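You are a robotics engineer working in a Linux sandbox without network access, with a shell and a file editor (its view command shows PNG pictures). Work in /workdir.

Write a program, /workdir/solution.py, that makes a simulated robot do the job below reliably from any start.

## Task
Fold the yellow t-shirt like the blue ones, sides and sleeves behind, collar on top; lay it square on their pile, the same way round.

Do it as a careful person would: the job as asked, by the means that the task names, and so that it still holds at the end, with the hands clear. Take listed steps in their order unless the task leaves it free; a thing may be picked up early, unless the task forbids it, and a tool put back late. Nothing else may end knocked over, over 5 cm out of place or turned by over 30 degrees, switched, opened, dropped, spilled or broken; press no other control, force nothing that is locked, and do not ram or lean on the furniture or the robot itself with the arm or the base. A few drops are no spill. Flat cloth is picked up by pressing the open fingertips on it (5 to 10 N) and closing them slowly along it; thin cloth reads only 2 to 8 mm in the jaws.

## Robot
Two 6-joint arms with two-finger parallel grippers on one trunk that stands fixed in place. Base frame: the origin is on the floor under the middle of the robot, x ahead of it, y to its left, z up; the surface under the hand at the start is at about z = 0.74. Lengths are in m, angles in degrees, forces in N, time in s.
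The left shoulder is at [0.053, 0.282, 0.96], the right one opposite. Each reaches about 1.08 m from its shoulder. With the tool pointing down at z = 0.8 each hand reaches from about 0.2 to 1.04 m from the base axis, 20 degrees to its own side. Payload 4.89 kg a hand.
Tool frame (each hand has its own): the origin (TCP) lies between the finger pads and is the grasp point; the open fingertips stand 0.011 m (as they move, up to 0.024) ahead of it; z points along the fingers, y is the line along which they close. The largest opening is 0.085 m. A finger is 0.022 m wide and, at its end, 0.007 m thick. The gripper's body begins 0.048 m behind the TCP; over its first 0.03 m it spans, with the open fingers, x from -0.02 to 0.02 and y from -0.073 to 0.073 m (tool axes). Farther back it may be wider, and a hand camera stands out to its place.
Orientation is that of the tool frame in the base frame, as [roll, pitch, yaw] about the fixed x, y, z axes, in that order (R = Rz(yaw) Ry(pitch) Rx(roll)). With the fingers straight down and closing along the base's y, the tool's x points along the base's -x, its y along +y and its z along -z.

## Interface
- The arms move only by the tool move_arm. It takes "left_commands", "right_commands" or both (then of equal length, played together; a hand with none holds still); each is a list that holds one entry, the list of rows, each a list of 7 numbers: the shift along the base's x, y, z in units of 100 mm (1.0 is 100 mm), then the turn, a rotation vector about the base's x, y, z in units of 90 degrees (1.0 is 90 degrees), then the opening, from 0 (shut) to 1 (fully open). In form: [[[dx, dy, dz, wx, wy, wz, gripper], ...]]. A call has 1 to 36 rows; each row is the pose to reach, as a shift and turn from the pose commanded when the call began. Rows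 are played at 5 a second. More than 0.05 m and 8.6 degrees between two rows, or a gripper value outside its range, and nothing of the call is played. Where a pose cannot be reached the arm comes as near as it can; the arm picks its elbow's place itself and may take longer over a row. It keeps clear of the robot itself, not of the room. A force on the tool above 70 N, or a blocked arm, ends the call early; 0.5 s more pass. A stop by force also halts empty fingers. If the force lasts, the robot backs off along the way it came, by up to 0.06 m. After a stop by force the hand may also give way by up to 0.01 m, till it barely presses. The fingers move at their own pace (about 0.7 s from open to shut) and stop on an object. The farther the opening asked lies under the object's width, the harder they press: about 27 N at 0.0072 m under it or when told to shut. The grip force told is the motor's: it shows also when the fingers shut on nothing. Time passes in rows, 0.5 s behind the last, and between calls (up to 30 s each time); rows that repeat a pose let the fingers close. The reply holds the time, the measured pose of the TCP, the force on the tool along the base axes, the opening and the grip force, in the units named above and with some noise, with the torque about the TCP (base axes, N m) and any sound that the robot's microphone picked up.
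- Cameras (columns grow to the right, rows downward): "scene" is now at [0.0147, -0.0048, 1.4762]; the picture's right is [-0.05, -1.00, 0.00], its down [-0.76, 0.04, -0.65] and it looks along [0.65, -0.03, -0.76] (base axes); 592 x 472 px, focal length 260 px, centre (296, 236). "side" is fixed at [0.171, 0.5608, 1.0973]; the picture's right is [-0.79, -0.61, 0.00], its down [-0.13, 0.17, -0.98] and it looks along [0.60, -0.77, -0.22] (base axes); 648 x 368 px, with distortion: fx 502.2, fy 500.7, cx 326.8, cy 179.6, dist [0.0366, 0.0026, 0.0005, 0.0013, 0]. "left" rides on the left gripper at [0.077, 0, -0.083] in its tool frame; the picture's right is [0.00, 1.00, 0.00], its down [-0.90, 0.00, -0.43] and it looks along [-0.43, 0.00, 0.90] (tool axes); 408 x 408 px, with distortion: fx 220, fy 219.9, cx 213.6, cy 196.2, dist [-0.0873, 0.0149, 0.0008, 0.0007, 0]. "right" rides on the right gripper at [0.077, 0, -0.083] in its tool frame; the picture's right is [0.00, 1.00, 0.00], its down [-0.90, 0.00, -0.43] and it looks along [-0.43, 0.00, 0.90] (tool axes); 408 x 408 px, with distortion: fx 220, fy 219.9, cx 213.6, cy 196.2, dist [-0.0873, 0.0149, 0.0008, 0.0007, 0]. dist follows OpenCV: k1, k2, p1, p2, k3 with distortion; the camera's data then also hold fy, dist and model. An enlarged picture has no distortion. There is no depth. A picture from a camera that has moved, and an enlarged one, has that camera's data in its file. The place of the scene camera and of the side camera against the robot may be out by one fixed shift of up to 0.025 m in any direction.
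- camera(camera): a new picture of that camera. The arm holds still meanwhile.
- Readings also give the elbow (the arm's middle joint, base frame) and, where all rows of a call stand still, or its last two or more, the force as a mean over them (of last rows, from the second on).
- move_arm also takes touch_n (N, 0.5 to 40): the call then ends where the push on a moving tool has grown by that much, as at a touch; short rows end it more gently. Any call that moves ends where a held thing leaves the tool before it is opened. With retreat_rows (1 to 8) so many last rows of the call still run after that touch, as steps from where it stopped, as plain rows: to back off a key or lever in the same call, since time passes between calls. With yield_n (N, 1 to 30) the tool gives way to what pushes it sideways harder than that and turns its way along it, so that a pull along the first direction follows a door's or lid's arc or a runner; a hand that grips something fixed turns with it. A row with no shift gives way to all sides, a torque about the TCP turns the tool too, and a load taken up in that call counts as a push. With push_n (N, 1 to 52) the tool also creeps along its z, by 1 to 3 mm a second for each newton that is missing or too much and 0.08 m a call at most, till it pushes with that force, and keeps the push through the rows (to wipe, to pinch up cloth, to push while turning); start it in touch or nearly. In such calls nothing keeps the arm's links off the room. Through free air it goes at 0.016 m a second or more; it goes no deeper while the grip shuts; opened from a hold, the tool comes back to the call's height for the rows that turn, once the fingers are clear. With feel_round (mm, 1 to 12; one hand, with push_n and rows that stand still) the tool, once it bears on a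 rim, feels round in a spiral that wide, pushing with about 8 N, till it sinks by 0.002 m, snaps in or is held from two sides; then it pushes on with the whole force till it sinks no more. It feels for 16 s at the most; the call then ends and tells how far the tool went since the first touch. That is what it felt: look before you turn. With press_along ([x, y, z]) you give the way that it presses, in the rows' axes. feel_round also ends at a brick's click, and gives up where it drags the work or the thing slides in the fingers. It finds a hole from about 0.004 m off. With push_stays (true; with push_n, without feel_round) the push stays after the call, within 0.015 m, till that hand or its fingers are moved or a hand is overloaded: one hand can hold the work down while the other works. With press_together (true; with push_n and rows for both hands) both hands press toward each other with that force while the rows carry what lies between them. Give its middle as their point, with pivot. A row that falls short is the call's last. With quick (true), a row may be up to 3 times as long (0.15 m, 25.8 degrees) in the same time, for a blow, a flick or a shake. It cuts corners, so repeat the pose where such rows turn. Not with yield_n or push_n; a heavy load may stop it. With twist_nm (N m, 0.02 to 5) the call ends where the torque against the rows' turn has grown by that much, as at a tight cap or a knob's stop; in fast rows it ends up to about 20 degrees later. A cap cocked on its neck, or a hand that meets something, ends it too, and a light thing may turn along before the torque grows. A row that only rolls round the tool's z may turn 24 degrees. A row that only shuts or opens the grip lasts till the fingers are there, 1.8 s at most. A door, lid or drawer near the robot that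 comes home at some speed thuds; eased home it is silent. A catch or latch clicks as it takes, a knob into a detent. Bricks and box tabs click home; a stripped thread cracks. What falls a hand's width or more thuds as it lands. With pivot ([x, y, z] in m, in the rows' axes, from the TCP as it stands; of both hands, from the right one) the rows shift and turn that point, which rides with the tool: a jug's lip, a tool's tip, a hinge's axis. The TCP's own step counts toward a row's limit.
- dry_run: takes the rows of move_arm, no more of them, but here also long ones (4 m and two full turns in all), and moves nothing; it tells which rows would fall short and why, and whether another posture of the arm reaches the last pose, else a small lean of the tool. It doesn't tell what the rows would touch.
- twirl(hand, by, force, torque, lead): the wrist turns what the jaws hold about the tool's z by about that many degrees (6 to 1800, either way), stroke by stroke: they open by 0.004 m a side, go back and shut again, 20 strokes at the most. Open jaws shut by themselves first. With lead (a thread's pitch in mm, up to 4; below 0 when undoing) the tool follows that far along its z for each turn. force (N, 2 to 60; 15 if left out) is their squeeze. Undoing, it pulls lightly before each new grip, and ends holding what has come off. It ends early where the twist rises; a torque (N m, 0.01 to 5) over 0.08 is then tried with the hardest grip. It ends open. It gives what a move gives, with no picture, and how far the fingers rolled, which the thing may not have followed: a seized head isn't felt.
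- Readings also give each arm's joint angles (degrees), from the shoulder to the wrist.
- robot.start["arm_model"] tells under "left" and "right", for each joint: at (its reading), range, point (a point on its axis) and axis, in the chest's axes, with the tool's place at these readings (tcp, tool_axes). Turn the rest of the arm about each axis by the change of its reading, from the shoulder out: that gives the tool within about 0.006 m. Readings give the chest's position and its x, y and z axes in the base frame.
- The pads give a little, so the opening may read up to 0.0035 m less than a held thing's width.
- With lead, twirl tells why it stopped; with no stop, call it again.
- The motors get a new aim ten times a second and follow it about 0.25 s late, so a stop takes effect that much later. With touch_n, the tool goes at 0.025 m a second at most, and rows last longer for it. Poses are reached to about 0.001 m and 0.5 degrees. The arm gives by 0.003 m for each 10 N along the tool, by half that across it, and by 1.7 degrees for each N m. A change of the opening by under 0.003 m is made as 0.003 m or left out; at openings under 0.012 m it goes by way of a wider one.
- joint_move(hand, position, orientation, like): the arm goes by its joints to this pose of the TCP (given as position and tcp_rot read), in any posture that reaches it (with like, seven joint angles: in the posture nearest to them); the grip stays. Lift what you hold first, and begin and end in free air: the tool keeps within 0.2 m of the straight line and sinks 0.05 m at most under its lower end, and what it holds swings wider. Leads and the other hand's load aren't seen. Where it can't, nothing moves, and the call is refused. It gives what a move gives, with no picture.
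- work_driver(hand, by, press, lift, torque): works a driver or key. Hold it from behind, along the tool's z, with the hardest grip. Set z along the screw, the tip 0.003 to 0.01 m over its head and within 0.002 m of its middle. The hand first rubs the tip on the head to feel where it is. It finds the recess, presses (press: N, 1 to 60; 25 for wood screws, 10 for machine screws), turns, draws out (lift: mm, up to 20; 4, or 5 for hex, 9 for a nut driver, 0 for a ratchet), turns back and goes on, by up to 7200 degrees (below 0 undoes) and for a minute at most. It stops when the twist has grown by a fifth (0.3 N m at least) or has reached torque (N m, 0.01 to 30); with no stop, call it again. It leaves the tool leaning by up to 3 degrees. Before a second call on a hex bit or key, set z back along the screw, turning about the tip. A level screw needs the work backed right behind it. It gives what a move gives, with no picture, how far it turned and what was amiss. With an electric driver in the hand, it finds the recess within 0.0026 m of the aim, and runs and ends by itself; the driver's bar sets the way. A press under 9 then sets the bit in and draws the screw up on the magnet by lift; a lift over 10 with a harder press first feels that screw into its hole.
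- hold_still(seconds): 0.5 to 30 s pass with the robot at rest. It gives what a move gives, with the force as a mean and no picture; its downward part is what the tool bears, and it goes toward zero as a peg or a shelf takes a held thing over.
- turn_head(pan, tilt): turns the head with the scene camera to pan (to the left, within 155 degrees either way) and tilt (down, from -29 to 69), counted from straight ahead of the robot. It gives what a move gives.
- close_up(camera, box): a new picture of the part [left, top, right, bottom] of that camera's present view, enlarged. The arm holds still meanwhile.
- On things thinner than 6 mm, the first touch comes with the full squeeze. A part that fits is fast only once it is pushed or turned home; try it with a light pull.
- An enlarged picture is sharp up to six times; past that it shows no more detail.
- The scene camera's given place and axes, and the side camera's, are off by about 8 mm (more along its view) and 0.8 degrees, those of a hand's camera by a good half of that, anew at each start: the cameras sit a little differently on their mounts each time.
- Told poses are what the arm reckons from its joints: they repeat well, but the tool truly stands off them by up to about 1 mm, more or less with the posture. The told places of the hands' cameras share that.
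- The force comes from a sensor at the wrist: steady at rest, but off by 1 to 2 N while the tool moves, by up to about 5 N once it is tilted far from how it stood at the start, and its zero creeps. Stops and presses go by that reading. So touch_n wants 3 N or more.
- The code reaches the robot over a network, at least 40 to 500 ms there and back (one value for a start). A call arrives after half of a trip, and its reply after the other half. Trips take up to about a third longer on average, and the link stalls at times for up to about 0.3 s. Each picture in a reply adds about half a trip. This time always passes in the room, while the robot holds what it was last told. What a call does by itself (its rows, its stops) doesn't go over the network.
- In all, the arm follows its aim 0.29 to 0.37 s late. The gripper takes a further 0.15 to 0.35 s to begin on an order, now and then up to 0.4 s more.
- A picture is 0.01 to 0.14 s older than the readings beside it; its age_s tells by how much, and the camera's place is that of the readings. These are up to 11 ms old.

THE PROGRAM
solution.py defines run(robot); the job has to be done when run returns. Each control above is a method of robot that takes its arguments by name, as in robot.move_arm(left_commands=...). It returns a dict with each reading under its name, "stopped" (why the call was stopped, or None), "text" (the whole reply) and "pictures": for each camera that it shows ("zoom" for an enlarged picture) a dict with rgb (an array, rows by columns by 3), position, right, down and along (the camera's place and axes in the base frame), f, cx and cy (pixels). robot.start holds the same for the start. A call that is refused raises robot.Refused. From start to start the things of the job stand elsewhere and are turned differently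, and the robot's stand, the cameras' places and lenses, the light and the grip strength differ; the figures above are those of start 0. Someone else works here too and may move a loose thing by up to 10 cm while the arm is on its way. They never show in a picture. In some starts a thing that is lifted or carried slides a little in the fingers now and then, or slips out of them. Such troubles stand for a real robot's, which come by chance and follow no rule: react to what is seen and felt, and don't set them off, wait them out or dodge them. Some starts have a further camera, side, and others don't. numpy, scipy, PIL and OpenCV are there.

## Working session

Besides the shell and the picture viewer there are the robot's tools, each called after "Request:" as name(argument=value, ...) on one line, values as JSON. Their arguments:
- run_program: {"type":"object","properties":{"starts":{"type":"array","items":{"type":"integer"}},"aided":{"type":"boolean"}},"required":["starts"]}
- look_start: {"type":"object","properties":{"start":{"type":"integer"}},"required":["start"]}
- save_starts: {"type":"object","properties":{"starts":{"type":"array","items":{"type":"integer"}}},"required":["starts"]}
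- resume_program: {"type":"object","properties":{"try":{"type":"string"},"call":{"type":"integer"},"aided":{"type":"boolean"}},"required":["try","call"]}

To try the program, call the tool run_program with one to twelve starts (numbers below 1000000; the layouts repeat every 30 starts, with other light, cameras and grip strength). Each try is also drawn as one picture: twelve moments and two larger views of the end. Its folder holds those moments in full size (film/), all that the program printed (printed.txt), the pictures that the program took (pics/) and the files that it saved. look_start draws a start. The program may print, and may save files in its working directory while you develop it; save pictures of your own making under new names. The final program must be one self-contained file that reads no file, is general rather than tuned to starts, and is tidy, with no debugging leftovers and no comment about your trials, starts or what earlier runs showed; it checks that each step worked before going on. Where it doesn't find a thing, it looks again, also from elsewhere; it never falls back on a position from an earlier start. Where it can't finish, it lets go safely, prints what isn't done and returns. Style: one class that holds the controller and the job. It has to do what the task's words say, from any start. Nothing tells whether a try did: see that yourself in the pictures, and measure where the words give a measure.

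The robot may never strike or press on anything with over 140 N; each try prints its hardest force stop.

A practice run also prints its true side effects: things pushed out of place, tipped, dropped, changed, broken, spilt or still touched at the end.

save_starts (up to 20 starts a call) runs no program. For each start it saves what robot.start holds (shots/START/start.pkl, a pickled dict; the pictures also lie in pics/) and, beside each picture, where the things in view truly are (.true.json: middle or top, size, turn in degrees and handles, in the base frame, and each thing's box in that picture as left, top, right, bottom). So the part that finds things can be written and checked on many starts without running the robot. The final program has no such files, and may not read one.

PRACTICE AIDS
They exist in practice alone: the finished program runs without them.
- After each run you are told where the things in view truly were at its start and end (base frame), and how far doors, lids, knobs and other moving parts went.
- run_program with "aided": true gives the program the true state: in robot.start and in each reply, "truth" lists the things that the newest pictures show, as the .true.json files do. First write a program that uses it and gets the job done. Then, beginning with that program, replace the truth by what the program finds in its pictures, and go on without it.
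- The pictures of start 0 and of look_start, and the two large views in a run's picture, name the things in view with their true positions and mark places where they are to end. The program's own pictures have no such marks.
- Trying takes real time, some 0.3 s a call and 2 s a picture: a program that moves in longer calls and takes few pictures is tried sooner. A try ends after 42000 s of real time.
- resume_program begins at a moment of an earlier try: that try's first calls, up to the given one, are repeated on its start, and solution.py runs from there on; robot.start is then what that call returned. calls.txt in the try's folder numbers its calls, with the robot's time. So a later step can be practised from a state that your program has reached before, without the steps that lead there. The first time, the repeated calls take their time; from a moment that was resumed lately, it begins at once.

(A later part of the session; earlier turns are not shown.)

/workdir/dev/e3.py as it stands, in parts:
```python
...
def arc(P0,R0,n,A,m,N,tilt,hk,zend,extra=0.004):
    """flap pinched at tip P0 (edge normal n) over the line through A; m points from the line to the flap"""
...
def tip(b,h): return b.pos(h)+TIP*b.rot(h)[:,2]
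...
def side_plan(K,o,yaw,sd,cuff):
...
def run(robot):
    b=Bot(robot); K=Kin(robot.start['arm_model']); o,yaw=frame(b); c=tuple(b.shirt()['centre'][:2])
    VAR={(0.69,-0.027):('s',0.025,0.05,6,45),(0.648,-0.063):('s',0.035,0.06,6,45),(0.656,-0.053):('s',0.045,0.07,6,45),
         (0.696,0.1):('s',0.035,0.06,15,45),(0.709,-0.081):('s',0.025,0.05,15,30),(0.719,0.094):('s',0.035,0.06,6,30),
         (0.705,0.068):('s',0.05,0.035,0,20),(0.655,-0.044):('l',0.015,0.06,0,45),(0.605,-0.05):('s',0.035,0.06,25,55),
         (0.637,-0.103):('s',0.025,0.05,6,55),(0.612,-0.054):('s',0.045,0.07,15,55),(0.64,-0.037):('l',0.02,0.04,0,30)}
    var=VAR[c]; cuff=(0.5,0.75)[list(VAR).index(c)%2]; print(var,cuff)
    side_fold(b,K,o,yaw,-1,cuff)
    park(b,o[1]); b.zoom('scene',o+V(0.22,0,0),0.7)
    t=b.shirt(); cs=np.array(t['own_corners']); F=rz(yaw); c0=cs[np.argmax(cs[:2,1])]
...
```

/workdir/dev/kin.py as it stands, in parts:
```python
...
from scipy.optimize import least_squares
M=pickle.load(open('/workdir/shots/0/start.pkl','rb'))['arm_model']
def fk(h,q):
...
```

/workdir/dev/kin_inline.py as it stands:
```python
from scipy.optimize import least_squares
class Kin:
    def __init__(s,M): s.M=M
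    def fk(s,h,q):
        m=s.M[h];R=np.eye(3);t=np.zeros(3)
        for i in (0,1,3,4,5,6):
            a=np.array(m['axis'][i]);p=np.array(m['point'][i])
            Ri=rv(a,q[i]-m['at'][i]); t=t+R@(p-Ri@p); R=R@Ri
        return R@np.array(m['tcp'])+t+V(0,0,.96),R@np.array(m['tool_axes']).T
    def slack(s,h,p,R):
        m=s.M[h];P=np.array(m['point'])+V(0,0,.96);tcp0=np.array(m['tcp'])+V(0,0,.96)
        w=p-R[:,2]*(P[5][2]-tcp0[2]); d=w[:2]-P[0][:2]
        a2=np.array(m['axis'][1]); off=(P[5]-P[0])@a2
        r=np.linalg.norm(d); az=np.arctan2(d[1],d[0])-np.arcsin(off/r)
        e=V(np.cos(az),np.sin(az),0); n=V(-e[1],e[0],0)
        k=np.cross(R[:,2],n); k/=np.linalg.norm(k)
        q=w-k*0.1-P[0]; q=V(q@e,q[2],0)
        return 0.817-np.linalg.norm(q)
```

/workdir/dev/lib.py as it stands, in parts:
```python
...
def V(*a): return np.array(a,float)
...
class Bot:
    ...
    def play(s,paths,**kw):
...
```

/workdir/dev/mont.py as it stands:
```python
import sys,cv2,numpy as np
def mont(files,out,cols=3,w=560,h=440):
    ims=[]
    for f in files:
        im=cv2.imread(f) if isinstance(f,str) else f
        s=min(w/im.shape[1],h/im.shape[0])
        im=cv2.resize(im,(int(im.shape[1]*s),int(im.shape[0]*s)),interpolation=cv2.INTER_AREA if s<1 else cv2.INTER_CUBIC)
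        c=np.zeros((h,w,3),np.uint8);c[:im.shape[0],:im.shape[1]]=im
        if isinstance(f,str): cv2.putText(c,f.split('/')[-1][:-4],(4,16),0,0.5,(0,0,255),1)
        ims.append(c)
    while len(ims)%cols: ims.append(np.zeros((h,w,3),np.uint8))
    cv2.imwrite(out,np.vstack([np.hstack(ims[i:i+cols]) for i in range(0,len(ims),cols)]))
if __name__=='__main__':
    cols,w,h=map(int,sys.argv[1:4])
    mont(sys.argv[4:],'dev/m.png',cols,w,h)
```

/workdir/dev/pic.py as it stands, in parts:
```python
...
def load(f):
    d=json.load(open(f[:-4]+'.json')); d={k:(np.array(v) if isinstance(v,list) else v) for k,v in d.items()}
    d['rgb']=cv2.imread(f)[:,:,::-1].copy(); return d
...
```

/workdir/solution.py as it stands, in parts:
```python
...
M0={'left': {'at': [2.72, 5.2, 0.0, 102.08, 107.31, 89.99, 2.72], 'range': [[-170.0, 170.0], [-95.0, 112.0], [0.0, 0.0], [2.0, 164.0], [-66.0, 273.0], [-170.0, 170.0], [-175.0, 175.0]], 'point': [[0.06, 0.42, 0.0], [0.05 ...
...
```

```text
over t=10.1 wall=509 l:z0.8066 F-0.3 w0.0019 r:z0.8552 F0.0 w0.0026 
free t=12.4 wall=631 l:z0.8673 F-0.1 w0.0253 r:z0.9069 F-0.2 w0.0256 
slack 0.101 (35, 'left')
above t=18.1 wall=650 l:z0.8333 F-0.4 w0.04 r:z0.8337 F-0.2 w0.0384 
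push t=20.9 wall=702 l:z0.7641 F2.3 w0.04 r:z0.764 F3.0 w0.0384 
closed t=23.5 wall=819 l:z0.7662 F5.1 w0.0038 r:z0.766 F8.0 w0.0026 
over t=25.6 wall=901 l:z0.8561 F-0.6 w0.0038 r:z0.806 F0.1 w0.0026 
free t=27.8 wall=965 l:z0.9538 F-0.1 w0.0259 r:z0.9109 F-0.4 w0.0256 
{'name': 'yellow t-shirt', 'centre': [0.693, 0.097, 0.744], 'corners': [[0.452, 0.201, 0.745], [0.488, -0.089, 0.742], [0.873, -0.045, 0.749], [0.835, 0.277, 0.752]], 'top_z': 0.775, 'own_corners': [[0.488, -0.089, 0.742], [0.462, 0.184, 0.756], [0.777, 0.21, 0.753], [0.796, -0.027, 0.773]], 'lies_open': 0.92, 'neck': [0.893, 0.121, 0.742]}
above t=34.5 wall=983 l:z0.8339 F-0.5 w0.04 r:z0.8334 F0.1 w0.0384 
push t=37.2 wall=1011 l:z0.7675 F0.2 w0.04 r:z0.7669 F0.1 w0.0384 
closed t=39.9 wall=1106 l:z0.7659 F7.9 w0.0035 r:z0.7661 F7.7 w0.0058 
drag 0.17
halved t=45.6 wall=1469 l:z0.7809 F-0.8 w0.0032 r:z0.7805 F0.5 w0.0032 
free t=48.4 wall=1622 l:z0.8793 F0.1 w0.0253 r:z0.8358 F0.5 w0.0253 
{'name': 'yellow t-shirt', 'centre': [0.618, 0.086, 0.747], 'corners': [[0.493, 0.233, 0.743], [0.552, -0.091, 0.751], [0.761, -0.034, 0.742], [0.665, 0.253, 0.751]], 'top_z': 0.774, 'own_corners': [[0.759, -0.034, 0.752], [0.622, 0.142, 0.76], [0.61, 0.184, 0.751], [0.639, -0.042, 0.76]], 'lies_open': 0.47, 'neck': [0.727, 0.099, 0.742]}
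L 0.2064079698073696
above t=55.6 wall=1653 l:z0.9192 F-0.4 w0.0253 r:z0.8336 F0.0 w0.0602 
push t=58.3 wall=1661 l:z0.9194 F0.0 w0.0253 r:z0.7779 F0.1 w0.0602 
closed t=61.1 wall=1762 l:z0.9195 F0.0 w0.0253 r:z0.7696 F5.0 w0.0048 
lifted t=64.9 wall=1890 l:z0.9194 F-0.4 w0.0253 r:z1.0373 F-0.9 w0.0045 
carried t=71.2 wall=2084 l:z0.9194 F-1.2 w0.0253 r:z1.0166 F-0.6 w0.0038 
laying t=74.5 wall=2169 l:z0.9194 F-0.5 w0.0253 r:z0.9041 F0.3 w0.0038 
laid t=77.1 wall=2238 l:z0.9193 F-0.2 w0.0253 r:z0.8133 F0.7 w0.0038 
free t=79.7 wall=2291 l:z0.9194 F-0.1 w0.0253 r:z0.8229 F0.2 w0.0253 
{'name': 'yellow t-shirt', 'centre': [0.611, -0.304, 0.802], 'corners': [[0.48, -0.316, 0.803], [0.628, -0.416, 0.803], [0.727, -0.29, 0.793], [0.639, -0.188, 0.787]], 'top_z': 0.865, 'own_corners': [[0.683, -0.217, 0.761], [0.594, -0.378, 0.783], [0.718, -0.303, 0.801], [0.723, -0.281, 0.797]], 'lies_open': 0.27, 'neck': [0.649, -0.308, 0.785]}

start 4: the program ran to its end; ended at 82 s after 46 calls; force stops 0; side effects: none; picture: runs/007_start4/film.png
truly, at the start (base frame, m): yellow t-shirt middle [0.709, -0.081, 0.742], its own corners (two of the hem, then the upper outer ends) [[0.48, -0.25, 0.742], [0.475, 0.082, 0.742], [0.82, 0.173, 0.743], [0.827, -0.331, 0.743]], the middle of its top edge [0.912, -0.078, 0.742], 100% lying open; folded blue t-shirt middle [0.553, -0.51, 0.771], turned -90.0 degrees; folded blue t-shirt middle [0.563, -0.507, 0.75], turned -92.0 degrees
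truly, at the end (base frame, m): yellow t-shirt middle [0.595, -0.501, 0.801], its own corners (two of the hem, then the upper outer ends) [[0.656, -0.407, 0.763], [0.643, -0.492, 0.783], [0.692, -0.542, 0.781], [0.695, -0.471, 0.754]], the middle of its top edge [0.676, -0.462, 0.796], 24% lying open; folded blue t-shirt middle [0.553, -0.51, 0.771], turned -90.0 degrees; folded blue t-shirt middle [0.563, -0.507, 0.75], turned -92.0 degrees
truly, parts that move: door lever turns from 0 (shut) to 40 (open) degrees: -0 at the start, -0 to -0 on the way, -0 at the end
.0032 
over t=9.1 wall=336 l:z0.7953 F-0.6 w0.0019 r:z0.8191 F-0.5 w0.0032 
free t=11.3 wall=402 l:z0.8555 F-0.1 w0.0253 r:z0.841 F-0.1 w0.0253 
slack 0.020 (25, 'left')
above t=17.4 wall=419 l:z0.8343 F-0.4 w0.04 r:z0.8343 F-0.6 w0.0403 
push t=20.2 wall=467 l:z0.7639 F3.7 w0.0403 r:z0.764 F2.5 w0.0403 
closed t=22.3 wall=580 l:z0.7661 F6.4 w0.0035 r:z0.766 F7.3 w0.0026 
over t=24.1 wall=683 l:z0.8387 F-0.7 w0.0035 r:z0.8036 F-0.4 w0.0026 
free t=26.8 wall=749 l:z0.9368 F0.1 w0.0256 r:z0.9083 F-0.7 w0.0256 
{'name': 'yellow t-shirt', 'centre': [0.705, -0.082, 0.742], 'corners': [[0.474, 0.076, 0.745], [0.483, -0.247, 0.742], [0.819, -0.33, 0.743], [0.812, 0.168, 0.741]], 'top_z': 0.752, 'own_corners': [[0.483, -0.247, 0.742], [0.474, 0.076, 0.745], [0.812, 0.168, 0.741], [0.819, -0.33, 0.743]], 'lies_open': 1.0, 'neck': [0.907, -0.079, 0.742]}
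above t=32.8 wall=764 l:z0.8338 F-0.3 w0.039 r:z0.8337 F-0.2 w0.0403 
push t=35.4 wall=778 l:z0.7668 F0.1 w0.039 r:z0.7677 F-0.1 w0.0403 
closed t=38.1 wall=861 l:z0.7657 F6.2 w0.0058 r:z0.7661 F6.9 w0.0019 
drag 0.15
halved t=43.6 wall=1099 l:z0.7797 F0.9 w0.0032 r:z0.7805 F-0.5 w0.0016 
free t=46.7 wall=1286 l:z0.8355 F0.7 w0.0253 r:z0.8786 F-0.8 w0.0256 
{'name': 'yellow t-shirt', 'centre': [0.649, -0.065, 0.746], 'corners': [[0.563, 0.136, 0.744], [0.555, -0.233, 0.743], [0.696, -0.305, 0.743], [0.655, 0.188, 0.741]], 'top_z': 0.776, 'own_corners': [[0.668, -0.135, 0.759], [0.679, -0.006, 0.758], [0.655, 0.188, 0.741], [0.696, -0.305, 0.743]], 'lies_open': 0.59, 'neck': [0.766, -0.049, 0.742]}
L 0.20700060386385358
above t=54.4 wall=1311 l:z0.9206 F1.4 w0.0253 r:z0.8332 F0.1 w0.0509 
push t=57.1 wall=1320 l:z0.9206 F1.8 w0.0253 r:z0.7774 F-0.2 w0.0509 
closed t=60.2 wall=1476 l:z0.9206 F1.7 w0.0253 r:z0.7714 F2.2 w0.0026 
lifted t=63.9 wall=1654 l:z0.9206 F1.1 w0.0253 r:z1.0415 F-1.5 w0.0026 
carried t=70.2 wall=1821 l:z0.9207 F0.5 w0.0253 r:z1.016 F-0.4 w0.0019 
laying t=73.4 wall=1916 l:z0.9204 F0.2 w0.0253 r:z0.9051 F-0.1 w0.0019 
laid t=75.9 wall=2002 l:z0.9203 F0.3 w0.0253 r:z0.8171 F0.0 w0.0019 
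free t=78.0 wall=2061 l:z0.9203 F0.1 w0.0253 r:z0.8175 F-0.4 w0.0253 
{'name': 'yellow t-shirt', 'centre': [0.595, -0.501, 0.801], 'corners': [[0.458, -0.49, 0.803], [0.557, -0.601, 0.797], [0.685, -0.564, 0.78], [0.657, -0.394, 0.782]], 'top_z': 0.849, 'own_corners': [[0.656, -0.407, 0.763], [0.643, -0.492, 0.783], [0.692, -0.542, 0.781], [0.695, -0.471, 0.754]], 'lies_open': 0.24, 'neck': [0.676, -0.462, 0.796]}

start 5: the program ran to its end; ended at 96 s after 46 calls; force stops 0; side effects: none; picture: runs/007_start5/film.png
truly, at the start (base frame, m): yellow t-shirt middle [0.719, 0.094, 0.742], its own corners (two of the hem, then the upper outer ends) [[0.479, -0.06, 0.742], [0.497, 0.273, 0.742], [0.848, 0.339, 0.743], [0.82, -0.165, 0.743]], the middle of its top edge [0.922, 0.082, 0.742], 100% lying open; folded blue t-shirt middle [0.539, -0.294, 0.771], turned -84.0 degrees; folded blue t-shirt middle [0.551, -0.286, 0.75], turned -87.0 degrees; door lever middle [1.022, 0.611, 1.021], turned to -0.0 degrees (shut 0.0, open 40.0)
truly, at the end (base frame, m): yellow t-shirt middle [0.548, -0.285, 0.799], its own corners (two of the hem, then the upper outer ends) [[0.577, -0.223, 0.783], [0.611, -0.342, 0.783], [0.681, -0.321, 0.77], [0.627, -0.178, 0.76]], the middle of its top edge [0.592, -0.285, 0.783], 29% lying open; folded blue t-shirt middle [0.539, -0.294, 0.771], turned -84.0 degrees; folded blue t-shirt middle [0.551, -0.286, 0.75], turned -87.0 degrees
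truly, parts that move: door lever turns from 0 (shut) to 40 (open) degrees: -0 at the start, -0 to -0 on the way, -0 at the end
6.5 w0.0022 
over t=11.4 wall=380 l:z0.8592 F0.8 w0.0 r:z0.7973 F-0.5 w0.0022 
free t=13.6 wall=451 l:z0.8721 F0.8 w0.0259 r:z0.8196 F0.1 w0.0252 
slack 0.080 (35, 'left')
above t=20.8 wall=470 l:z0.8337 F-0.4 w0.0389 r:z0.8328 F-0.5 w0.04 
push t=24.0 wall=513 l:z0.7644 F3.3 w0.0392 r:z0.7636 F1.8 w0.0403 
closed t=26.9 wall=665 l:z0.7665 F7.2 w0.0029 r:z0.7659 F5.7 w0.0025 
over t=29.0 wall=768 l:z0.8448 F0.5 w0.0029 r:z0.8023 F0.0 w0.0025 
free t=31.2 wall=829 l:z0.8818 F1.2 w0.0256 r:z0.843 F-0.4 w0.0252 
{'name': 'yellow t-shirt', 'centre': [0.716, 0.093, 0.743], 'corners': [[0.479, -0.053, 0.742], [0.817, -0.163, 0.742], [0.88, 0.259, 0.753], [0.497, 0.262, 0.751]], 'top_z': 0.785, 'own_corners': [[0.479, -0.053, 0.742], [0.497, 0.262, 0.751], [0.811, 0.276, 0.777], [0.817, -0.163, 0.742]], 'lies_open': 1.0, 'neck': [0.918, 0.085, 0.742]}
above t=39.1 wall=851 l:z0.8335 F0.3 w0.0389 r:z0.8336 F-0.9 w0.0396 
push t=42.2 wall=869 l:z0.7678 F0.4 w0.0389 r:z0.767 F-0.4 w0.0396 
closed t=45.1 wall=958 l:z0.7664 F7.4 w0.0025 r:z0.7655 F7.0 w0.0029 
drag 0.17
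halved t=51.0 wall=1189 l:z0.7814 F-0.9 w0.0025 r:z0.7798 F0.8 w0.0029 
free t=54.1 wall=1415 l:z0.8797 F-1.4 w0.0252 r:z0.8484 F1.2 w0.0256 
{'name': 'yellow t-shirt', 'centre': [0.636, 0.1, 0.746], 'corners': [[0.56, -0.096, 0.744], [0.658, -0.149, 0.742], [0.714, 0.272, 0.753], [0.546, 0.272, 0.741]], 'top_z': 0.785, 'own_corners': [[0.695, 0.03, 0.753], [0.662, 0.172, 0.755], [0.644, 0.287, 0.776], [0.658, -0.149, 0.742]], 'lies_open': 0.55, 'neck': [0.755, 0.099, 0.742]}
L 0.20229928324143906
above t=62.3 wall=1442 l:z0.9193 F0.0 w0.0252 r:z0.8339 F-0.4 w0.0601 
push t=65.3 wall=1469 l:z0.9193 F-0.1 w0.0252 r:z0.7727 F-0.7 w0.0601 
closed t=69.0 wall=1664 l:z0.9193 F-0.2 w0.0252 r:z0.7679 F5.7 w0.0072 
lifted t=73.3 wall=1862 l:z0.9193 F-0.1 w0.0252 r:z1.0134 F-0.5 w0.0068 
carried t=80.4 wall=2093 l:z0.9192 F-0.3 w0.0252 r:z1.0165 F-0.5 w0.0061 
laying t=84.6 wall=2208 l:z0.9193 F-0.2 w0.0252 r:z0.9042 F-0.8 w0.0061 
laid t=87.9 wall=2311 l:z0.9193 F0.0 w0.0252 r:z0.8205 F-2.7 w0.0061 
free t=90.7 wall=2377 l:z0.9193 F-0.1 w0.0252 r:z0.8204 F-2.5 w0.0259 
{'name': 'yellow t-shirt', 'centre': [0.548, -0.285, 0.799], 'corners': [[0.432, -0.276, 0.813], [0.568, -0.412, 0.799], [0.679, -0.353, 0.78], [0.625, -0.177, 0.769]], 'top_z': 0.839, 'own_corners': [[0.577, -0.223, 0.783], [0.611, -0.342, 0.783], [0.681, -0.321, 0.77], [0.627, -0.178, 0.76]], 'lies_open': 0.29, 'neck': [0.592, -0.285, 0.783]}

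start 7: the program ran to its end; ended at 88 s after 46 calls; force stops 0; side effects: none; picture: runs/007_start7/film.png
truly, at the start (base frame, m): yellow t-shirt middle [0.705, 0.068, 0.742], its own corners (two of the hem, then the upper outer ends) [[0.473, -0.097, 0.742], [0.474, 0.236, 0.742], [0.821, 0.32, 0.743], [0.818, -0.185, 0.743]], the middle of its top edge [0.908, 0.067, 0.742], 100% lying open; folded blue t-shirt middle [0.705, -0.352, 0.771], turned -94.0 degrees; folded blue t-shirt middle [0.715, -0.352, 0.75], turned -96.0 degrees; door lever middle [1.022, 0.561, 1.021], turned to -0.0 degrees (shut 0.0, open 40.0)
truly, at the end (base frame, m): yellow t-shirt middle [0.695, -0.351, 0.797], its own corners (two of the hem, then the upper outer ends) [[0.759, -0.337, 0.798], [0.777, -0.39, 0.798], [0.796, -0.395, 0.793], [0.782, -0.233, 0.741]], the middle of its top edge [0.729, -0.362, 0.784], 27% lying open; folded blue t-shirt middle [0.705, -0.352, 0.771], turned -94.0 degrees; folded blue t-shirt middle [0.715, -0.352, 0.75], turned -96.0 degrees
truly, parts that move: door lever turns from 0 (shut) to 40 (open) degrees: -0 at the start, -0 to -0 on the way, -0 at the end
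z0.766 F7.0 w0.0037 
over t=10.8 wall=376 l:z0.8017 F-0.4 w0.0021 r:z0.8354 F-0.7 w0.0037 
free t=13.3 wall=453 l:z0.9068 F-0.9 w0.0253 r:z0.9339 F-0.9 w0.0255 
slack 0.115 (35, 'left')
above t=19.4 wall=469 l:z0.8339 F0.1 w0.0405 r:z0.834 F0.8 w0.0405 
push t=22.3 wall=518 l:z0.7636 F2.2 w0.0405 r:z0.7637 F3.4 w0.0405 
closed t=24.4 wall=626 l:z0.7657 F5.8 w0.0032 r:z0.7661 F6.2 w0.0021 
over t=26.1 wall=713 l:z0.8201 F-1.0 w0.0032 r:z0.7969 F-0.2 w0.0021 
free t=28.4 wall=764 l:z0.8425 F-0.7 w0.0253 r:z0.8564 F-0.7 w0.0253 
{'name': 'yellow t-shirt', 'centre': [0.701, 0.069, 0.743], 'corners': [[0.474, 0.225, 0.75], [0.471, -0.09, 0.742], [0.817, -0.169, 0.744], [0.809, 0.316, 0.741]], 'top_z': 0.759, 'own_corners': [[0.471, -0.09, 0.742], [0.474, 0.225, 0.75], [0.809, 0.316, 0.741], [0.807, -0.178, 0.741]], 'lies_open': 1.0, 'neck': [0.903, 0.069, 0.742]}
above t=35.5 wall=784 l:z0.8343 F-0.7 w0.04 r:z0.8338 F-0.1 w0.0391 
push t=38.3 wall=799 l:z0.7672 F-0.2 w0.04 r:z0.7671 F0.9 w0.0391 
closed t=40.4 wall=854 l:z0.7659 F6.9 w0.0016 r:z0.7658 F7.2 w0.0032 
drag 0.14
halved t=46.0 wall=1080 l:z0.7804 F1.0 w0.0016 r:z0.7804 F1.9 w0.0023 
free t=48.9 wall=1232 l:z0.8786 F0.7 w0.0255 r:z0.8368 F0.4 w0.0253 
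{'name': 'yellow t-shirt', 'centre': [0.65, 0.061, 0.746], 'corners': [[0.552, 0.228, 0.744], [0.58, -0.141, 0.745], [0.678, -0.18, 0.745], [0.687, 0.304, 0.742]], 'top_z': 0.78, 'own_corners': [[0.687, 0.017, 0.759], [0.675, 0.116, 0.757], [0.687, 0.304, 0.742], [0.669, -0.188, 0.742]], 'lies_open': 0.58, 'neck': [0.771, 0.054, 0.742]}
L 0.2052687263077354
above t=57.2 wall=1267 l:z0.919 F-0.4 w0.0255 r:z0.8339 F0.2 w0.0357 
push t=60.0 wall=1370 l:z0.919 F-0.1 w0.0255 r:z0.7705 F1.2 w0.0357 
closed t=62.3 wall=1518 l:z0.9191 F-0.1 w0.0255 r:z0.7697 F8.0 w0.0053 
lifted t=66.1 wall=1717 l:z0.919 F-0.5 w0.0255 r:z1.0162 F-0.3 w0.0048 
carried t=72.9 wall=1940 l:z0.919 F-0.1 w0.0255 r:z1.0153 F-0.2 w0.0039 
laying t=76.7 wall=2081 l:z0.919 F-0.2 w0.0255 r:z0.9061 F0.6 w0.0039 
laid t=79.5 wall=2179 l:z0.919 F0.0 w0.0255 r:z0.8186 F1.7 w0.0039 
free t=82.9 wall=2249 l:z0.9189 F0.1 w0.0255 r:z0.9584 F-0.8 w0.026 
{'name': 'yellow t-shirt', 'centre': [0.695, -0.351, 0.797], 'corners': [[0.634, -0.257, 0.788], [0.666, -0.442, 0.785], [0.802, -0.441, 0.784], [0.781, -0.218, 0.749]], 'top_z': 0.846, 'own_corners': [[0.759, -0.337, 0.798], [0.777, -0.39, 0.798], [0.796, -0.395, 0.793], [0.782, -0.233, 0.741]], 'lies_open': 0.27, 'neck': [0.729, -0.362, 0.784]}

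start 8: the program ran to its end; ended at 88 s after 46 calls; force stops 0; side effects: none; picture: runs/007_start8/film.png
truly, at the start (base frame, m): yellow t-shirt middle [0.655, -0.044, 0.742], its own corners (two of the hem, then the upper outer ends) [[0.426, -0.214, 0.742], [0.421, 0.119, 0.742], [0.766, 0.21, 0.743], [0.774, -0.294, 0.743]], the middle of its top edge [0.858, -0.041, 0.742], 100% lying open; folded blue t-shirt middle [0.579, -0.456, 0.771], turned -88.0 degrees; folded blue t-shirt middle [0.589, -0.451, 0.75], turned -90.0 degrees; door lever middle [0.972, 0.461, 1.021], turned to -0.0 degrees (shut 0.0, open 40.0)
truly, at the end (base frame, m): yellow t-shirt middle [0.609, -0.45, 0.802], its own corners (two of the hem, then the upper outer ends) [[0.597, -0.423, 0.783], [0.628, -0.54, 0.799], [0.748, -0.436, 0.757], [0.705, -0.409, 0.765]], the middle of its top edge [0.646, -0.45, 0.783], 23% lying open; folded blue t-shirt middle [0.579, -0.456, 0.771], turned -88.0 degrees; folded blue t-shirt middle [0.589, -0.451, 0.75], turned -90.0 degrees
truly, parts that move: door lever turns from 0 (shut) to 40 (open) degrees: -0 at the start, -0 to -0 on the way, -0 at the end
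free t=11.7 wall=429 l:z0.8247 F0.2 w0.0252 r:z0.8573 F-0.8 w0.0256 
slack 0.049 (35, 'left')
above t=17.8 wall=446 l:z0.8338 F0.4 w0.0405 r:z0.8341 F-0.4 w0.0405 
push t=20.3 wall=498 l:z0.7636 F2.2 w0.0405 r:z0.7643 F2.4 w0.0407 
closed t=22.3 wall=606 l:z0.7657 F7.1 w0.0052 r:z0.7666 F6.6 w0.0036 
over t=24.6 wall=716 l:z0.8658 F-0.4 w0.0024 r:z0.8102 F0.3 w0.0036 
free t=26.9 wall=786 l:z0.9622 F-0.6 w0.0256 r:z0.914 F0.1 w0.0256 
{'name': 'yellow t-shirt', 'centre': [0.651, -0.051, 0.745], 'corners': [[0.42, 0.069, 0.748], [0.426, -0.208, 0.742], [0.816, -0.204, 0.752], [0.822, 0.096, 0.751]], 'top_z': 0.786, 'own_corners': [[0.426, -0.208, 0.742], [0.43, 0.034, 0.754], [0.736, 0.075, 0.767], [0.728, -0.18, 0.772]], 'lies_open': 0.86, 'neck': [0.853, -0.041, 0.742]}
above t=33.4 wall=803 l:z0.833 F0.4 w0.0405 r:z0.834 F0.1 w0.0407 
push t=36.0 wall=845 l:z0.7676 F0.5 w0.0405 r:z0.7672 F0.4 w0.0407 
closed t=38.7 wall=955 l:z0.7659 F7.5 w0.002 r:z0.7663 F8.1 w0.0028 
drag 0.07
halved t=43.7 wall=1166 l:z0.7804 F1.4 w0.0015 r:z0.7813 F-0.4 w0.0028 
free t=47.2 wall=1349 l:z0.8377 F1.1 w0.0256 r:z0.8561 F-0.8 w0.0256 stopped in row 5 (right hand): the arm was blocked; the commanded pose is now the measured
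{'name': 'yellow t-shirt', 'centre': [0.659, -0.059, 0.75], 'corners': [[0.557, 0.067, 0.754], [0.591, -0.22, 0.753], [0.759, -0.216, 0.746], [0.772, 0.073, 0.752]], 'top_z': 0.791, 'own_corners': [[0.741, -0.108, 0.748], [0.637, 0.002, 0.748], [0.683, 0.052, 0.759], [0.669, -0.188, 0.76]], 'lies_open': 0.5, 'neck': [0.796, -0.065, 0.742]}
L 0.22229766080640612
above t=53.0 wall=1368 l:z0.9195 F0.3 w0.0256 r:z0.8338 F0.3 w0.0603 
push t=55.6 wall=1448 l:z0.9196 F0.0 w0.0256 r:z0.7751 F0.5 w0.0603 
closed t=65.0 wall=1856 l:z0.9197 F-0.1 w0.0256 r:z0.7699 F6.7 w0.0076 
lifted t=68.4 wall=1976 l:z0.9196 F0.0 w0.0256 r:z1.0364 F-1.3 w0.0071 
carried t=75.0 wall=2272 l:z0.9196 F-0.1 w0.0256 r:z1.0161 F-0.7 w0.0048 
laying t=78.0 wall=2470 l:z0.9196 F0.1 w0.0256 r:z0.904 F0.0 w0.0048 
laid t=80.1 wall=2563 l:z0.9197 F0.0 w0.0256 r:z0.8301 F0.8 w0.0048 
free t=82.3 wall=2651 l:z0.9197 F0.3 w0.0256 r:z0.8298 F0.3 w0.026 
{'name': 'yellow t-shirt', 'centre': [0.609, -0.45, 0.802], 'corners': [[0.48, -0.472, 0.801], [0.639, -0.559, 0.79], [0.752, -0.427, 0.757], [0.537, -0.39, 0.814]], 'top_z': 0.863, 'own_corners': [[0.597, -0.423, 0.783], [0.628, -0.54, 0.799], [0.748, -0.436, 0.757], [0.705, -0.409, 0.765]], 'lies_open': 0.23, 'neck': [0.646, -0.45, 0.783]}

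start 9: the program ran to its end; ended at 80 s after 46 calls; force stops 0; side effects: none; picture: runs/007_start9/film.png
truly, at the start (base frame, m): yellow t-shirt middle [0.605, -0.05, 0.742], its own corners (two of the hem, then the upper outer ends) [[0.363, -0.2, 0.742], [0.386, 0.132, 0.742], [0.737, 0.194, 0.743], [0.702, -0.31, 0.743]], the middle of its top edge [0.807, -0.064, 0.742], 100% lying open; folded blue t-shirt middle [0.507, -0.428, 0.771], turned -91.0 degrees; folded blue t-shirt middle [0.517, -0.426, 0.75], turned -94.0 degrees
truly, at the end (base frame, m): yellow t-shirt middle [0.642, -0.043, 0.746], its own corners (two of the hem, then the upper outer ends) [[0.648, -0.092, 0.761], [0.678, 0.016, 0.757], [0.679, 0.205, 0.742], [0.665, -0.29, 0.742]], the middle of its top edge [0.763, -0.044, 0.742], 58% lying open; folded blue t-shirt middle [0.507, -0.428, 0.771], turned -91.0 degrees; folded blue t-shirt middle [0.517, -0.426, 0.75], turned -94.0 degrees
0023 r:z0.7659 F7.8 w0.0052 
over t=9.2 wall=336 l:z0.7965 F0.1 w0.0023 r:z0.8252 F-0.9 w0.0052 
free t=11.4 wall=408 l:z0.8468 F-0.1 w0.0252 r:z0.8617 F-0.4 w0.0252 
slack 0.113 (35, 'left')
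above t=18.1 wall=425 l:z0.8336 F0.4 w0.0403 r:z0.834 F0.1 w0.04 
push t=21.6 wall=484 l:z0.7638 F1.2 w0.0403 r:z0.7637 F3.6 w0.04 
closed t=23.7 wall=593 l:z0.7658 F6.8 w0.0044 r:z0.7658 F6.4 w0.0021 
over t=25.3 wall=686 l:z0.8328 F-1.2 w0.0039 r:z0.7977 F-0.3 w0.0021 
free t=27.3 wall=740 l:z0.8382 F-1.0 w0.0252 r:z0.8162 F-0.1 w0.0252 
{'name': 'yellow t-shirt', 'centre': [0.601, -0.051, 0.743], 'corners': [[0.361, -0.194, 0.742], [0.694, -0.306, 0.742], [0.727, 0.19, 0.742], [0.384, 0.122, 0.748]], 'top_z': 0.757, 'own_corners': [[0.361, -0.194, 0.742], [0.384, 0.122, 0.748], [0.727, 0.19, 0.742], [0.694, -0.306, 0.742]], 'lies_open': 1.0, 'neck': [0.802, -0.064, 0.742]}
above t=33.5 wall=757 l:z0.8339 F-0.2 w0.0393 r:z0.834 F-0.5 w0.04 
push t=36.1 wall=773 l:z0.7669 F0.5 w0.0393 r:z0.7678 F0.2 w0.04 
closed t=38.1 wall=821 l:z0.7656 F7.1 w0.0052 r:z0.7662 F5.8 w0.0016 
drag 0.05
halved t=43.0 wall=1009 l:z0.7813 F1.7 w0.0031 r:z0.7816 F0.5 w0.0016 
free t=45.5 wall=1099 l:z0.8503 F0.9 w0.0252 r:z0.8796 F-0.1 w0.0255 
{'name': 'yellow t-shirt', 'centre': [0.642, -0.043, 0.746], 'corners': [[0.573, -0.243, 0.743], [0.665, -0.291, 0.742], [0.679, 0.205, 0.742], [0.583, 0.163, 0.744]], 'top_z': 0.778, 'own_corners': [[0.648, -0.092, 0.761], [0.678, 0.016, 0.757], [0.679, 0.205, 0.742], [0.665, -0.291, 0.742]], 'lies_open': 0.58, 'neck': [0.763, -0.044, 0.742]}
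L 0.18504323819042948
above t=53.1 wall=1136 l:z0.9193 F-0.7 w0.0252 r:z0.8326 F-0.1 w0.0603 
push t=55.7 wall=1243 l:z0.9193 F-0.7 w0.0252 r:z0.7834 F0.6 w0.0603 
closed t=58.5 wall=1405 l:z0.9193 F-1.0 w0.0252 r:z0.7727 F-0.2 w0.0 
lifted t=62.0 wall=1453 l:z0.9193 F0.3 w0.0252 r:z1.0457 F0.5 w0.0 
carried t=68.3 wall=1481 l:z0.9193 F-0.6 w0.0252 r:z1.0159 F-0.2 w0.0 
laying t=71.6 wall=1496 l:z0.9192 F-0.6 w0.0252 r:z0.9038 F0.0 w0.0 
laid t=73.4 wall=1504 l:z0.9193 F0.1 w0.0252 r:z0.8702 F-0.4 w0.0 
free t=75.5 wall=1513 l:z0.9193 F0.1 w0.0252 r:z0.8703 F-0.3 w0.026 
{'name': 'yellow t-shirt', 'centre': [0.642, -0.043, 0.746], 'corners': [[0.573, -0.243, 0.743], [0.665, -0.29, 0.742], [0.679, 0.205, 0.742], [0.583, 0.163, 0.744]], 'top_z': 0.778, 'own_corners': [[0.648, -0.092, 0.761], [0.678, 0.016, 0.757], [0.679, 0.205, 0.742], [0.665, -0.29, 0.742]], 'lies_open': 0.58, 'neck': [0.763, -0.044, 0.742]}

start 10: the program crashed; ended at 37 s after 20 calls; force stops 0; side effects: none; picture: runs/007_start10/film.png
truly, at the start (base frame, m): yellow t-shirt middle [0.637, -0.103, 0.742], its own corners (two of the hem, then the upper outer ends) [[0.426, -0.295, 0.742], [0.388, 0.036, 0.742], [0.722, 0.161, 0.743], [0.78, -0.34, 0.743]], the middle of its top edge [0.839, -0.08, 0.742], 100% lying open; folded blue t-shirt middle [0.547, -0.491, 0.771], turned -83.0 degrees; folded blue t-shirt middle [0.558, -0.482, 0.75], turned -85.0 degrees
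truly, at the end (base frame, m): yellow t-shirt middle [0.632, -0.107, 0.743], its own corners (two of the hem, then the upper outer ends) [[0.428, -0.283, 0.751], [0.388, 0.033, 0.747], [0.713, 0.02, 0.753], [0.765, -0.329, 0.75]], the middle of its top edge [0.832, -0.078, 0.742], 98% lying open
truly, parts that move: door lever turns from 0 (shut) to 40 (open) degrees: -0 at the start, -0 to -0 on the way, -0 at the end
('s', 0.025, 0.05, 6, 55) 0.75
slack 0.095 (35, 'right')
above t=3.5 wall=12 l:z0.8344 F0.2 w0.04 r:z0.8341 F-0.2 w0.04 
push t=6.7 wall=92 l:z0.7635 F1.4 w0.04 r:z0.7643 F2.0 w0.04 
closed t=9.0 wall=244 l:z0.7652 F5.3 w0.0024 r:z0.7665 F6.2 w0.004 
over t=10.9 wall=355 l:z0.7954 F0.1 w0.0024 r:z0.842 F0.6 w0.0036 
free t=13.0 wall=428 l:z0.8176 F-0.2 w0.0252 r:z0.8428 F-0.2 w0.0256 
slack 0.073 (35, 'right')
above t=18.9 wall=444 l:z0.8338 F0.4 w0.0396 r:z0.8342 F0.1 w0.0404 
push t=23.0 wall=501 l:z0.7638 F1.4 w0.0396 r:z0.7645 F4.0 w0.0408 
closed t=25.4 wall=620 l:z0.7653 F5.5 w0.0024 r:z0.7665 F7.6 w0.004 
over t=27.6 wall=731 l:z0.7994 F-0.4 w0.0024 r:z0.8531 F0.2 w0.0032 
free t=30.0 wall=787 l:z0.8216 F0.1 w0.0256 r:z0.8539 F0.1 w0.0256 
{'name': 'yellow t-shirt', 'centre': [0.632, -0.107, 0.743], 'corners': [[0.388, 0.033, 0.747], [0.423, -0.281, 0.742], [0.774, -0.322, 0.75], [0.773, 0.079, 0.748]], 'top_z': 0.766, 'own_corners': [[0.428, -0.283, 0.751], [0.388, 0.033, 0.747], [0.713, 0.02, 0.753], [0.765, -0.329, 0.75]], 'lies_open': 0.98, 'neck': [0.832, -0.078, 0.742]}
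above t=33.3 wall=797 l:z0.8228 F0.2 w0.0256 r:z0.8549 F-0.1 w0.0252 
push t=36.8 wall=805 l:z0.8139 F0.3 w0.0404 r:z0.8491 F0.7 w0.0404 
Traceback (most recent call last):
  File "solution.py", line 152, in run
    scoop(b,G,0.04,z=0.008)
    ~~~~~^^^^^^^^^^^^^^^^^^
  File "solution.py", line 102, in scoop
    b.play({h:[(b.pos(h)-n*(w-max(x,0.004))/2,R,x/0.085) for x in ws] for h,(p,R,n) in G.items()},push_n=force); sayt(b,'closed')
    ~~~~~~^^^^^^^^^^^^^^^^^^^^^^^^^^^^^^^^^^^^^^^^^^^^^^^^^^^^^^^^^^^^^^^^^^^^^^^^^^^^^^^^^^^^^^^^^^^^^^^^^^^^^
  File "solution.py", line 36, in play
    s.last=s.r.move_arm(**cmd,**kw)
           ~~~~~~~~~~~~^^^^^^^^^^^^
Refused: row 1 steps farther than a row can; nothing moved

start 17: the program crashed; ended at 65 s after 35 calls; force stops 0; side effects: smock is still touched; picture: runs/007_start17/film.png
truly, at the start (base frame, m): yellow t-shirt middle [0.612, -0.054, 0.742], its own corners (two of the hem, then the upper outer ends) [[0.366, -0.198, 0.742], [0.397, 0.134, 0.742], [0.75, 0.187, 0.743], [0.703, -0.316, 0.743]], the middle of its top edge [0.814, -0.073, 0.742], 100% lying open; folded blue t-shirt middle [0.5, -0.422, 0.771], turned -84.0 degrees; folded blue t-shirt middle [0.512, -0.413, 0.75], turned -87.0 degrees; door lever middle [0.972, 0.461, 1.021], turned to -0.0 degrees (shut 0.0, open 40.0)
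truly, at the end (base frame, m): yellow t-shirt middle [0.776, -0.061, 0.9], its own corners (two of the hem, then the upper outer ends) [[0.748, -0.063, 0.911], [0.806, -0.077, 0.94], [0.761, 0.046, 0.885], [0.758, -0.187, 0.741]], the middle of its top edge [0.767, 0.001, 0.825], 17% lying open
truly, parts that move: door lever turns from 0 (shut) to 40 (open) degrees: -0 at the start, -0 to -0 on the way, -0 at the end
 
free t=12.7 wall=408 l:z0.8495 F-0.1 w0.0256 r:z0.8645 F-0.9 w0.0259 
slack 0.109 (35, 'left')
above t=18.5 wall=424 l:z0.834 F-0.4 w0.04 r:z0.8329 F-0.3 w0.04 
push t=21.1 wall=470 l:z0.7639 F2.4 w0.04 r:z0.7643 F0.3 w0.04 
closed t=23.0 wall=581 l:z0.7663 F6.4 w0.0061 r:z0.7654 F5.8 w0.0026 
over t=25.2 wall=690 l:z0.8257 F-0.8 w0.0045 r:z0.7964 F-0.4 w0.0026 
free t=27.4 wall=745 l:z0.8577 F-0.9 w0.0256 r:z0.844 F-0.3 w0.0253 
{'name': 'yellow t-shirt', 'centre': [0.61, -0.053, 0.743], 'corners': [[0.366, -0.19, 0.742], [0.69, -0.308, 0.75], [0.746, 0.185, 0.741], [0.398, 0.127, 0.749]], 'top_z': 0.759, 'own_corners': [[0.366, -0.19, 0.742], [0.398, 0.127, 0.749], [0.746, 0.185, 0.741], [0.69, -0.308, 0.75]], 'lies_open': 1.0, 'neck': [0.81, -0.073, 0.742]}
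above t=34.1 wall=765 l:z0.8342 F-0.3 w0.0413 r:z0.8341 F0.1 w0.0403 
push t=36.7 wall=780 l:z0.7672 F0.0 w0.0413 r:z0.7678 F0.1 w0.0403 
closed t=39.2 wall=852 l:z0.7659 F7.3 w0.0016 r:z0.7654 F19.9 w0.0 
drag 0.06
halved t=44.2 wall=1041 l:z0.7806 F0.5 w0.0016 r:z0.779 F1.2 w0.0 
free t=46.9 wall=1133 l:z0.8404 F0.4 w0.0256 r:z0.8774 F0.4 w0.0259 
{'name': 'yellow t-shirt', 'centre': [0.618, -0.04, 0.746], 'corners': [[0.445, -0.111, 0.757], [0.651, -0.291, 0.748], [0.791, 0.006, 0.742], [0.685, 0.213, 0.742]], 'top_z': 0.786, 'own_corners': [[0.524, -0.07, 0.756], [0.652, -0.018, 0.749], [0.695, 0.206, 0.741], [0.663, -0.287, 0.75]], 'lies_open': 0.72, 'neck': [0.772, -0.047, 0.742]}
L 0.22902619937465668
above t=54.8 wall=1162 l:z0.9201 F0.0 w0.0256 r:z0.833 F-0.3 w0.0701 
push t=57.3 wall=1226 l:z0.9202 F-0.2 w0.0256 r:z0.7787 F0.1 w0.0701 
closed t=60.3 wall=1415 l:z0.9202 F-0.3 w0.0256 r:z0.7693 F2.9 w0.007 
lifted t=63.8 wall=1606 l:z0.92 F-0.4 w0.0256 r:z1.0387 F-1.0 w0.0067 
Traceback (most recent call last):
  File "solution.py", line 183, in run
    b.play({'right':path}); sayt(b,'carried')
    ~~~~~~^^^^^^^^^^^^^^^^
  File "solution.py", line 36, in play
    s.last=s.r.move_arm(**cmd,**kw)
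           ~~~~~~~~~~~~^^^^^^^^^^^^
Refused: row 1 steps farther than a row can; nothing moved

start 22: the program ran to its end; ended at 97 s after 46 calls; force stops 0; side effects: none; picture: runs/007_start22/film.png
truly, at the start (base frame, m): yellow t-shirt middle [0.64, -0.037, 0.742], its own corners (two of the hem, then the upper outer ends) [[0.407, -0.201, 0.742], [0.41, 0.132, 0.742], [0.757, 0.214, 0.743], [0.752, -0.29, 0.743]], the middle of its top edge [0.843, -0.039, 0.742], 100% lying open; folded blue t-shirt middle [0.543, -0.438, 0.771], turned -88.0 degrees; folded blue t-shirt middle [0.553, -0.433, 0.75], turned -91.0 degrees
truly, at the end (base frame, m): yellow t-shirt middle [0.588, -0.442, 0.796], its own corners (two of the hem, then the upper outer ends) [[0.608, -0.414, 0.783], [0.66, -0.477, 0.774], [0.733, -0.42, 0.751], [0.647, -0.327, 0.764]], the middle of its top edge [0.669, -0.49, 0.771], 26% lying open; folded blue t-shirt middle [0.543, -0.438, 0.771], turned -88.0 degrees; folded blue t-shirt middle [0.553, -0.433, 0.75], turned -91.0 degrees
truly, parts that move: door lever turns from 0 (shut) to 40 (open) degrees: -0 at the start, -0 to -0 on the way, -0 at the end
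6.6 w0.0053 
over t=11.2 wall=443 l:z0.8049 F0.4 w0.0029 r:z0.8551 F-0.8 w0.0029 
free t=13.6 wall=518 l:z0.9102 F-0.3 w0.0259 r:z0.9397 F-0.1 w0.0257 
slack 0.067 (35, 'left')
above t=20.4 wall=539 l:z0.8339 F-0.1 w0.0389 r:z0.8333 F0.2 w0.0408 
push t=23.4 wall=591 l:z0.7642 F3.2 w0.0389 r:z0.7636 F2.0 w0.0408 
closed t=25.6 wall=703 l:z0.7661 F8.3 w0.0043 r:z0.766 F7.0 w0.0029 
over t=28.0 wall=807 l:z0.8651 F0.1 w0.0041 r:z0.81 F-0.5 w0.0029 
free t=30.4 wall=859 l:z0.961 F-0.6 w0.0259 r:z0.9143 F-0.3 w0.0257 
{'name': 'yellow t-shirt', 'centre': [0.638, -0.044, 0.745], 'corners': [[0.409, 0.084, 0.749], [0.406, -0.193, 0.742], [0.791, -0.213, 0.749], [0.813, 0.1, 0.75]], 'top_z': 0.778, 'own_corners': [[0.406, -0.193, 0.742], [0.419, 0.045, 0.755], [0.759, 0.08, 0.761], [0.728, -0.17, 0.761]], 'lies_open': 0.86, 'neck': [0.839, -0.039, 0.742]}
above t=37.6 wall=878 l:z0.833 F0.2 w0.0401 r:z0.8337 F0.3 w0.0396 
push t=40.6 wall=909 l:z0.7683 F-0.3 w0.0401 r:z0.7676 F-0.1 w0.0396 
closed t=43.5 wall=1024 l:z0.7658 F8.0 w0.0053 r:z0.7657 F5.5 w0.0072 
drag 0.06
halved t=48.5 wall=1264 l:z0.7813 F-0.8 w0.0053 r:z0.7816 F0.1 w0.0036 
free t=51.9 wall=1475 l:z0.8392 F-1.2 w0.0259 r:z0.879 F0.0 w0.0257 
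{'name': 'yellow t-shirt', 'centre': [0.671, -0.038, 0.748], 'corners': [[0.565, 0.087, 0.761], [0.586, -0.202, 0.75], [0.799, -0.148, 0.754], [0.756, 0.103, 0.749]], 'top_z': 0.78, 'own_corners': [[0.793, -0.143, 0.763], [0.744, 0.074, 0.754], [0.706, 0.08, 0.756], [0.682, -0.165, 0.754]], 'lies_open': 0.45, 'neck': [0.786, -0.036, 0.742]}
L 0.2115951322691523
above t=58.8 wall=1499 l:z0.9195 F-0.6 w0.0259 r:z0.834 F0.6 w0.0408 
push t=62.0 wall=1575 l:z0.9197 F-0.3 w0.0259 r:z0.775 F0.2 w0.0408 
closed t=70.6 wall=1964 l:z0.9197 F-0.6 w0.0259 r:z0.7679 F7.0 w0.0043 
lifted t=74.5 wall=2092 l:z0.9196 F-0.5 w0.0259 r:z1.0359 F-0.4 w0.0041 
carried t=81.2 wall=2216 l:z0.9197 F0.0 w0.0259 r:z1.0152 F-0.8 w0.0041 
laying t=85.0 wall=2303 l:z0.9196 F0.0 w0.0259 r:z0.9057 F-0.2 w0.0041 
laid t=87.9 wall=2376 l:z0.9197 F0.1 w0.0259 r:z0.8281 F-0.1 w0.0041 
free t=90.5 wall=2437 l:z0.9197 F-0.2 w0.0259 r:z0.8272 F-0.2 w0.0259 
{'name': 'yellow t-shirt', 'centre': [0.588, -0.442, 0.796], 'corners': [[0.445, -0.444, 0.798], [0.578, -0.558, 0.778], [0.732, -0.43, 0.746], [0.646, -0.322, 0.77]], 'top_z': 0.837, 'own_corners': [[0.608, -0.414, 0.783], [0.66, -0.477, 0.774], [0.733, -0.42, 0.751], [0.647, -0.327, 0.764]], 'lies_open': 0.26, 'neck': [0.669, -0.49, 0.771]}
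```

```bash
cd /workdir; head -12 runs/007_start0/calls.txt; head -8 runs/007_start0/printed.txt; ls runs/007_start0; cat > dev/e4.py <<'E'
def run(robot):
    b=Bot(robot); K=Kin({'left':M0['left'],'right':M0['right']})
    o=V(0.459,-0.031,0.74); yaw=1.1
    b.g={'left':0,'right':0}
    G,tilt,A,m=side_plan(K,o,yaw,-1,0.5)
    b.play({h:arc(tip(b,h),R,n,A,m,14,tilt,0.8,0.012) for h,(p,R,n) in G.items()})
    print(b.last['text'][-700:]); print(b.last['stopped'],[k for k in b.last])
E
python3 - <<'E'
import pickle
m=pickle.load(open('/workdir/shots/0/start.pkl','rb'))['arm_model']
src=open('/workdir/dev/lib.py').read()+open('/workdir/dev/kin_inline.py').read()+open('/workdir/dev/e3.py').read()+'M0='+repr(m)+'\n'+open('/workdir/dev/e4.py').read()
open('/workdir/solution.py','w').write(src)
E
```

```text
1 3.8 s move_arm
2 6.0 s move_arm
3 7.1 s move_arm
4 9.6 s move_arm
5 11.1 s move_arm
6 12.9 s move_arm
7 15.4 s move_arm
8 15.5 s close_up
9 18.4 s move_arm
10 19.9 s move_arm
11 21.0 s move_arm
12 22.9 s move_arm
('s', 0.025, 0.05, 6, 45) 0.5
slack 0.103 (35, 'right')
above t=3.8 wall=19 l:z0.8342 F0.3 w0.04 r:z0.8344 F0.6 w0.04 
push t=7.1 wall=140 l:z0.7639 F4.1 w0.04 r:z0.764 F4.2 w0.04 
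closed t=9.6 wall=320 l:z0.766 F6.2 w0.0022 r:z0.7659 F8.1 w0.0037 
over t=11.1 wall=412 l:z0.7962 F-0.2 w0.0022 r:z0.8227 F-1.5 w0.0037 
free t=12.9 wall=461 l:z0.8423 F-0.2 w0.0252 r:z0.8483 F-1.5 w0.0255 
slack 0.062 (35, 'left')
calls.txt
film
film.png
pics
printed.txt
solution.py
```

Request:
resume_program(try="runs/007_start0", call=4, aided=true)

```text
start 0: the program ran to its end; ended at 11 s after 1 calls; force stops 0; side effects: smock is still touched; picture: runs/008_start0/film.png
truly, at the start (base frame, m): yellow t-shirt middle [0.69, -0.027, 0.742], its own corners (two of the hem, then the upper outer ends) [[0.462, -0.197, 0.742], [0.456, 0.135, 0.742], [0.8, 0.227, 0.743], [0.809, -0.277, 0.743]], the middle of its top edge [0.893, -0.023, 0.742], 100% lying open; folded blue t-shirt middle [0.623, -0.402, 0.771], turned -90.0 degrees; folded blue t-shirt middle [0.633, -0.399, 0.75], turned -93.0 degrees
truly, at the end (base frame, m): yellow t-shirt middle [0.689, -0.026, 0.748], its own corners (two of the hem, then the upper outer ends) [[0.466, -0.157, 0.775], [0.454, 0.131, 0.742], [0.798, 0.226, 0.742], [0.796, -0.241, 0.818]], the middle of its top edge [0.891, -0.025, 0.742], 98% lying open; folded blue t-shirt middle [0.633, -0.399, 0.75], turned -93.0 degrees; folded blue t-shirt middle [0.623, -0.402, 0.771], turned -90.0 degrees
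slack 0.103 (35, 'right')
41]
right_position: [0.7592, -0.2085, 0.8225]
right_tcp_rot: [173.4, 18.4, 158.0]
right_ft_force: [-1.2, 0.5, -1.6]
right_moment: [-0.08, -0.24, -0.06]
right_grip_width: 0.0037
right_grip_force: 26.3
right_joint angles: [7.3, 38.7, 0.0, 95.6, 153.5, 93.1, 27.7]
right_elbow: [0.3232, -0.379, 1.2921]
right hand out of reach, approached as far as the arm can: row 4 (row 4: the arm would meet the other arm; short by 0.02 m and 6.0 degrees)
left joints allow a turn about the tool's z of: [220.0, -130.0]
right joints allow a turn about the tool's z of: [140.0, -200.0]
chest position: [-0.0, 0.0001, 0.9599]
chest axes: [[1.0, 0.0, 0.0], [0.0, 1.0, 0.0], [0.0, 0.0, 1.0]]
head pan, tilt: [-2.7, 49.3]
None ['stopped', 'text', 'time_s', 'left_position', 'left_tcp_rot', 'left_ft_force', 'left_moment', 'left_grip_width', 'left_grip_force', 'left_joint angles', 'left_elbow', 'right_position', 'right_tcp_rot', 'right_ft_force', 'right_moment', 'right_grip_width', 'right_grip_force', 'right_joint angles', 'right_elbow', 'right hand out of reach, approached as far as the arm can', "left joints allow a turn about the tool's z of", "right joints allow a turn about the tool's z of", 'chest position', 'chest axes', 'head pan, tilt', 'truth', 'pictures']
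```

```bash
cd /workdir; python3 - <<'E'
import sys,glob;sys.path.insert(0,'dev')
from mont import mont
fs=[]
for s in (1,3,8):
    z=sorted(glob.glob(f'runs/007_start{s}/pics/*_zoom.png')); fs+=[z[i] for i in (3,5,6,8,9,12)]
mont(fs,'dev/m.png',6,320,250)
E
```

```text
(no output)
```

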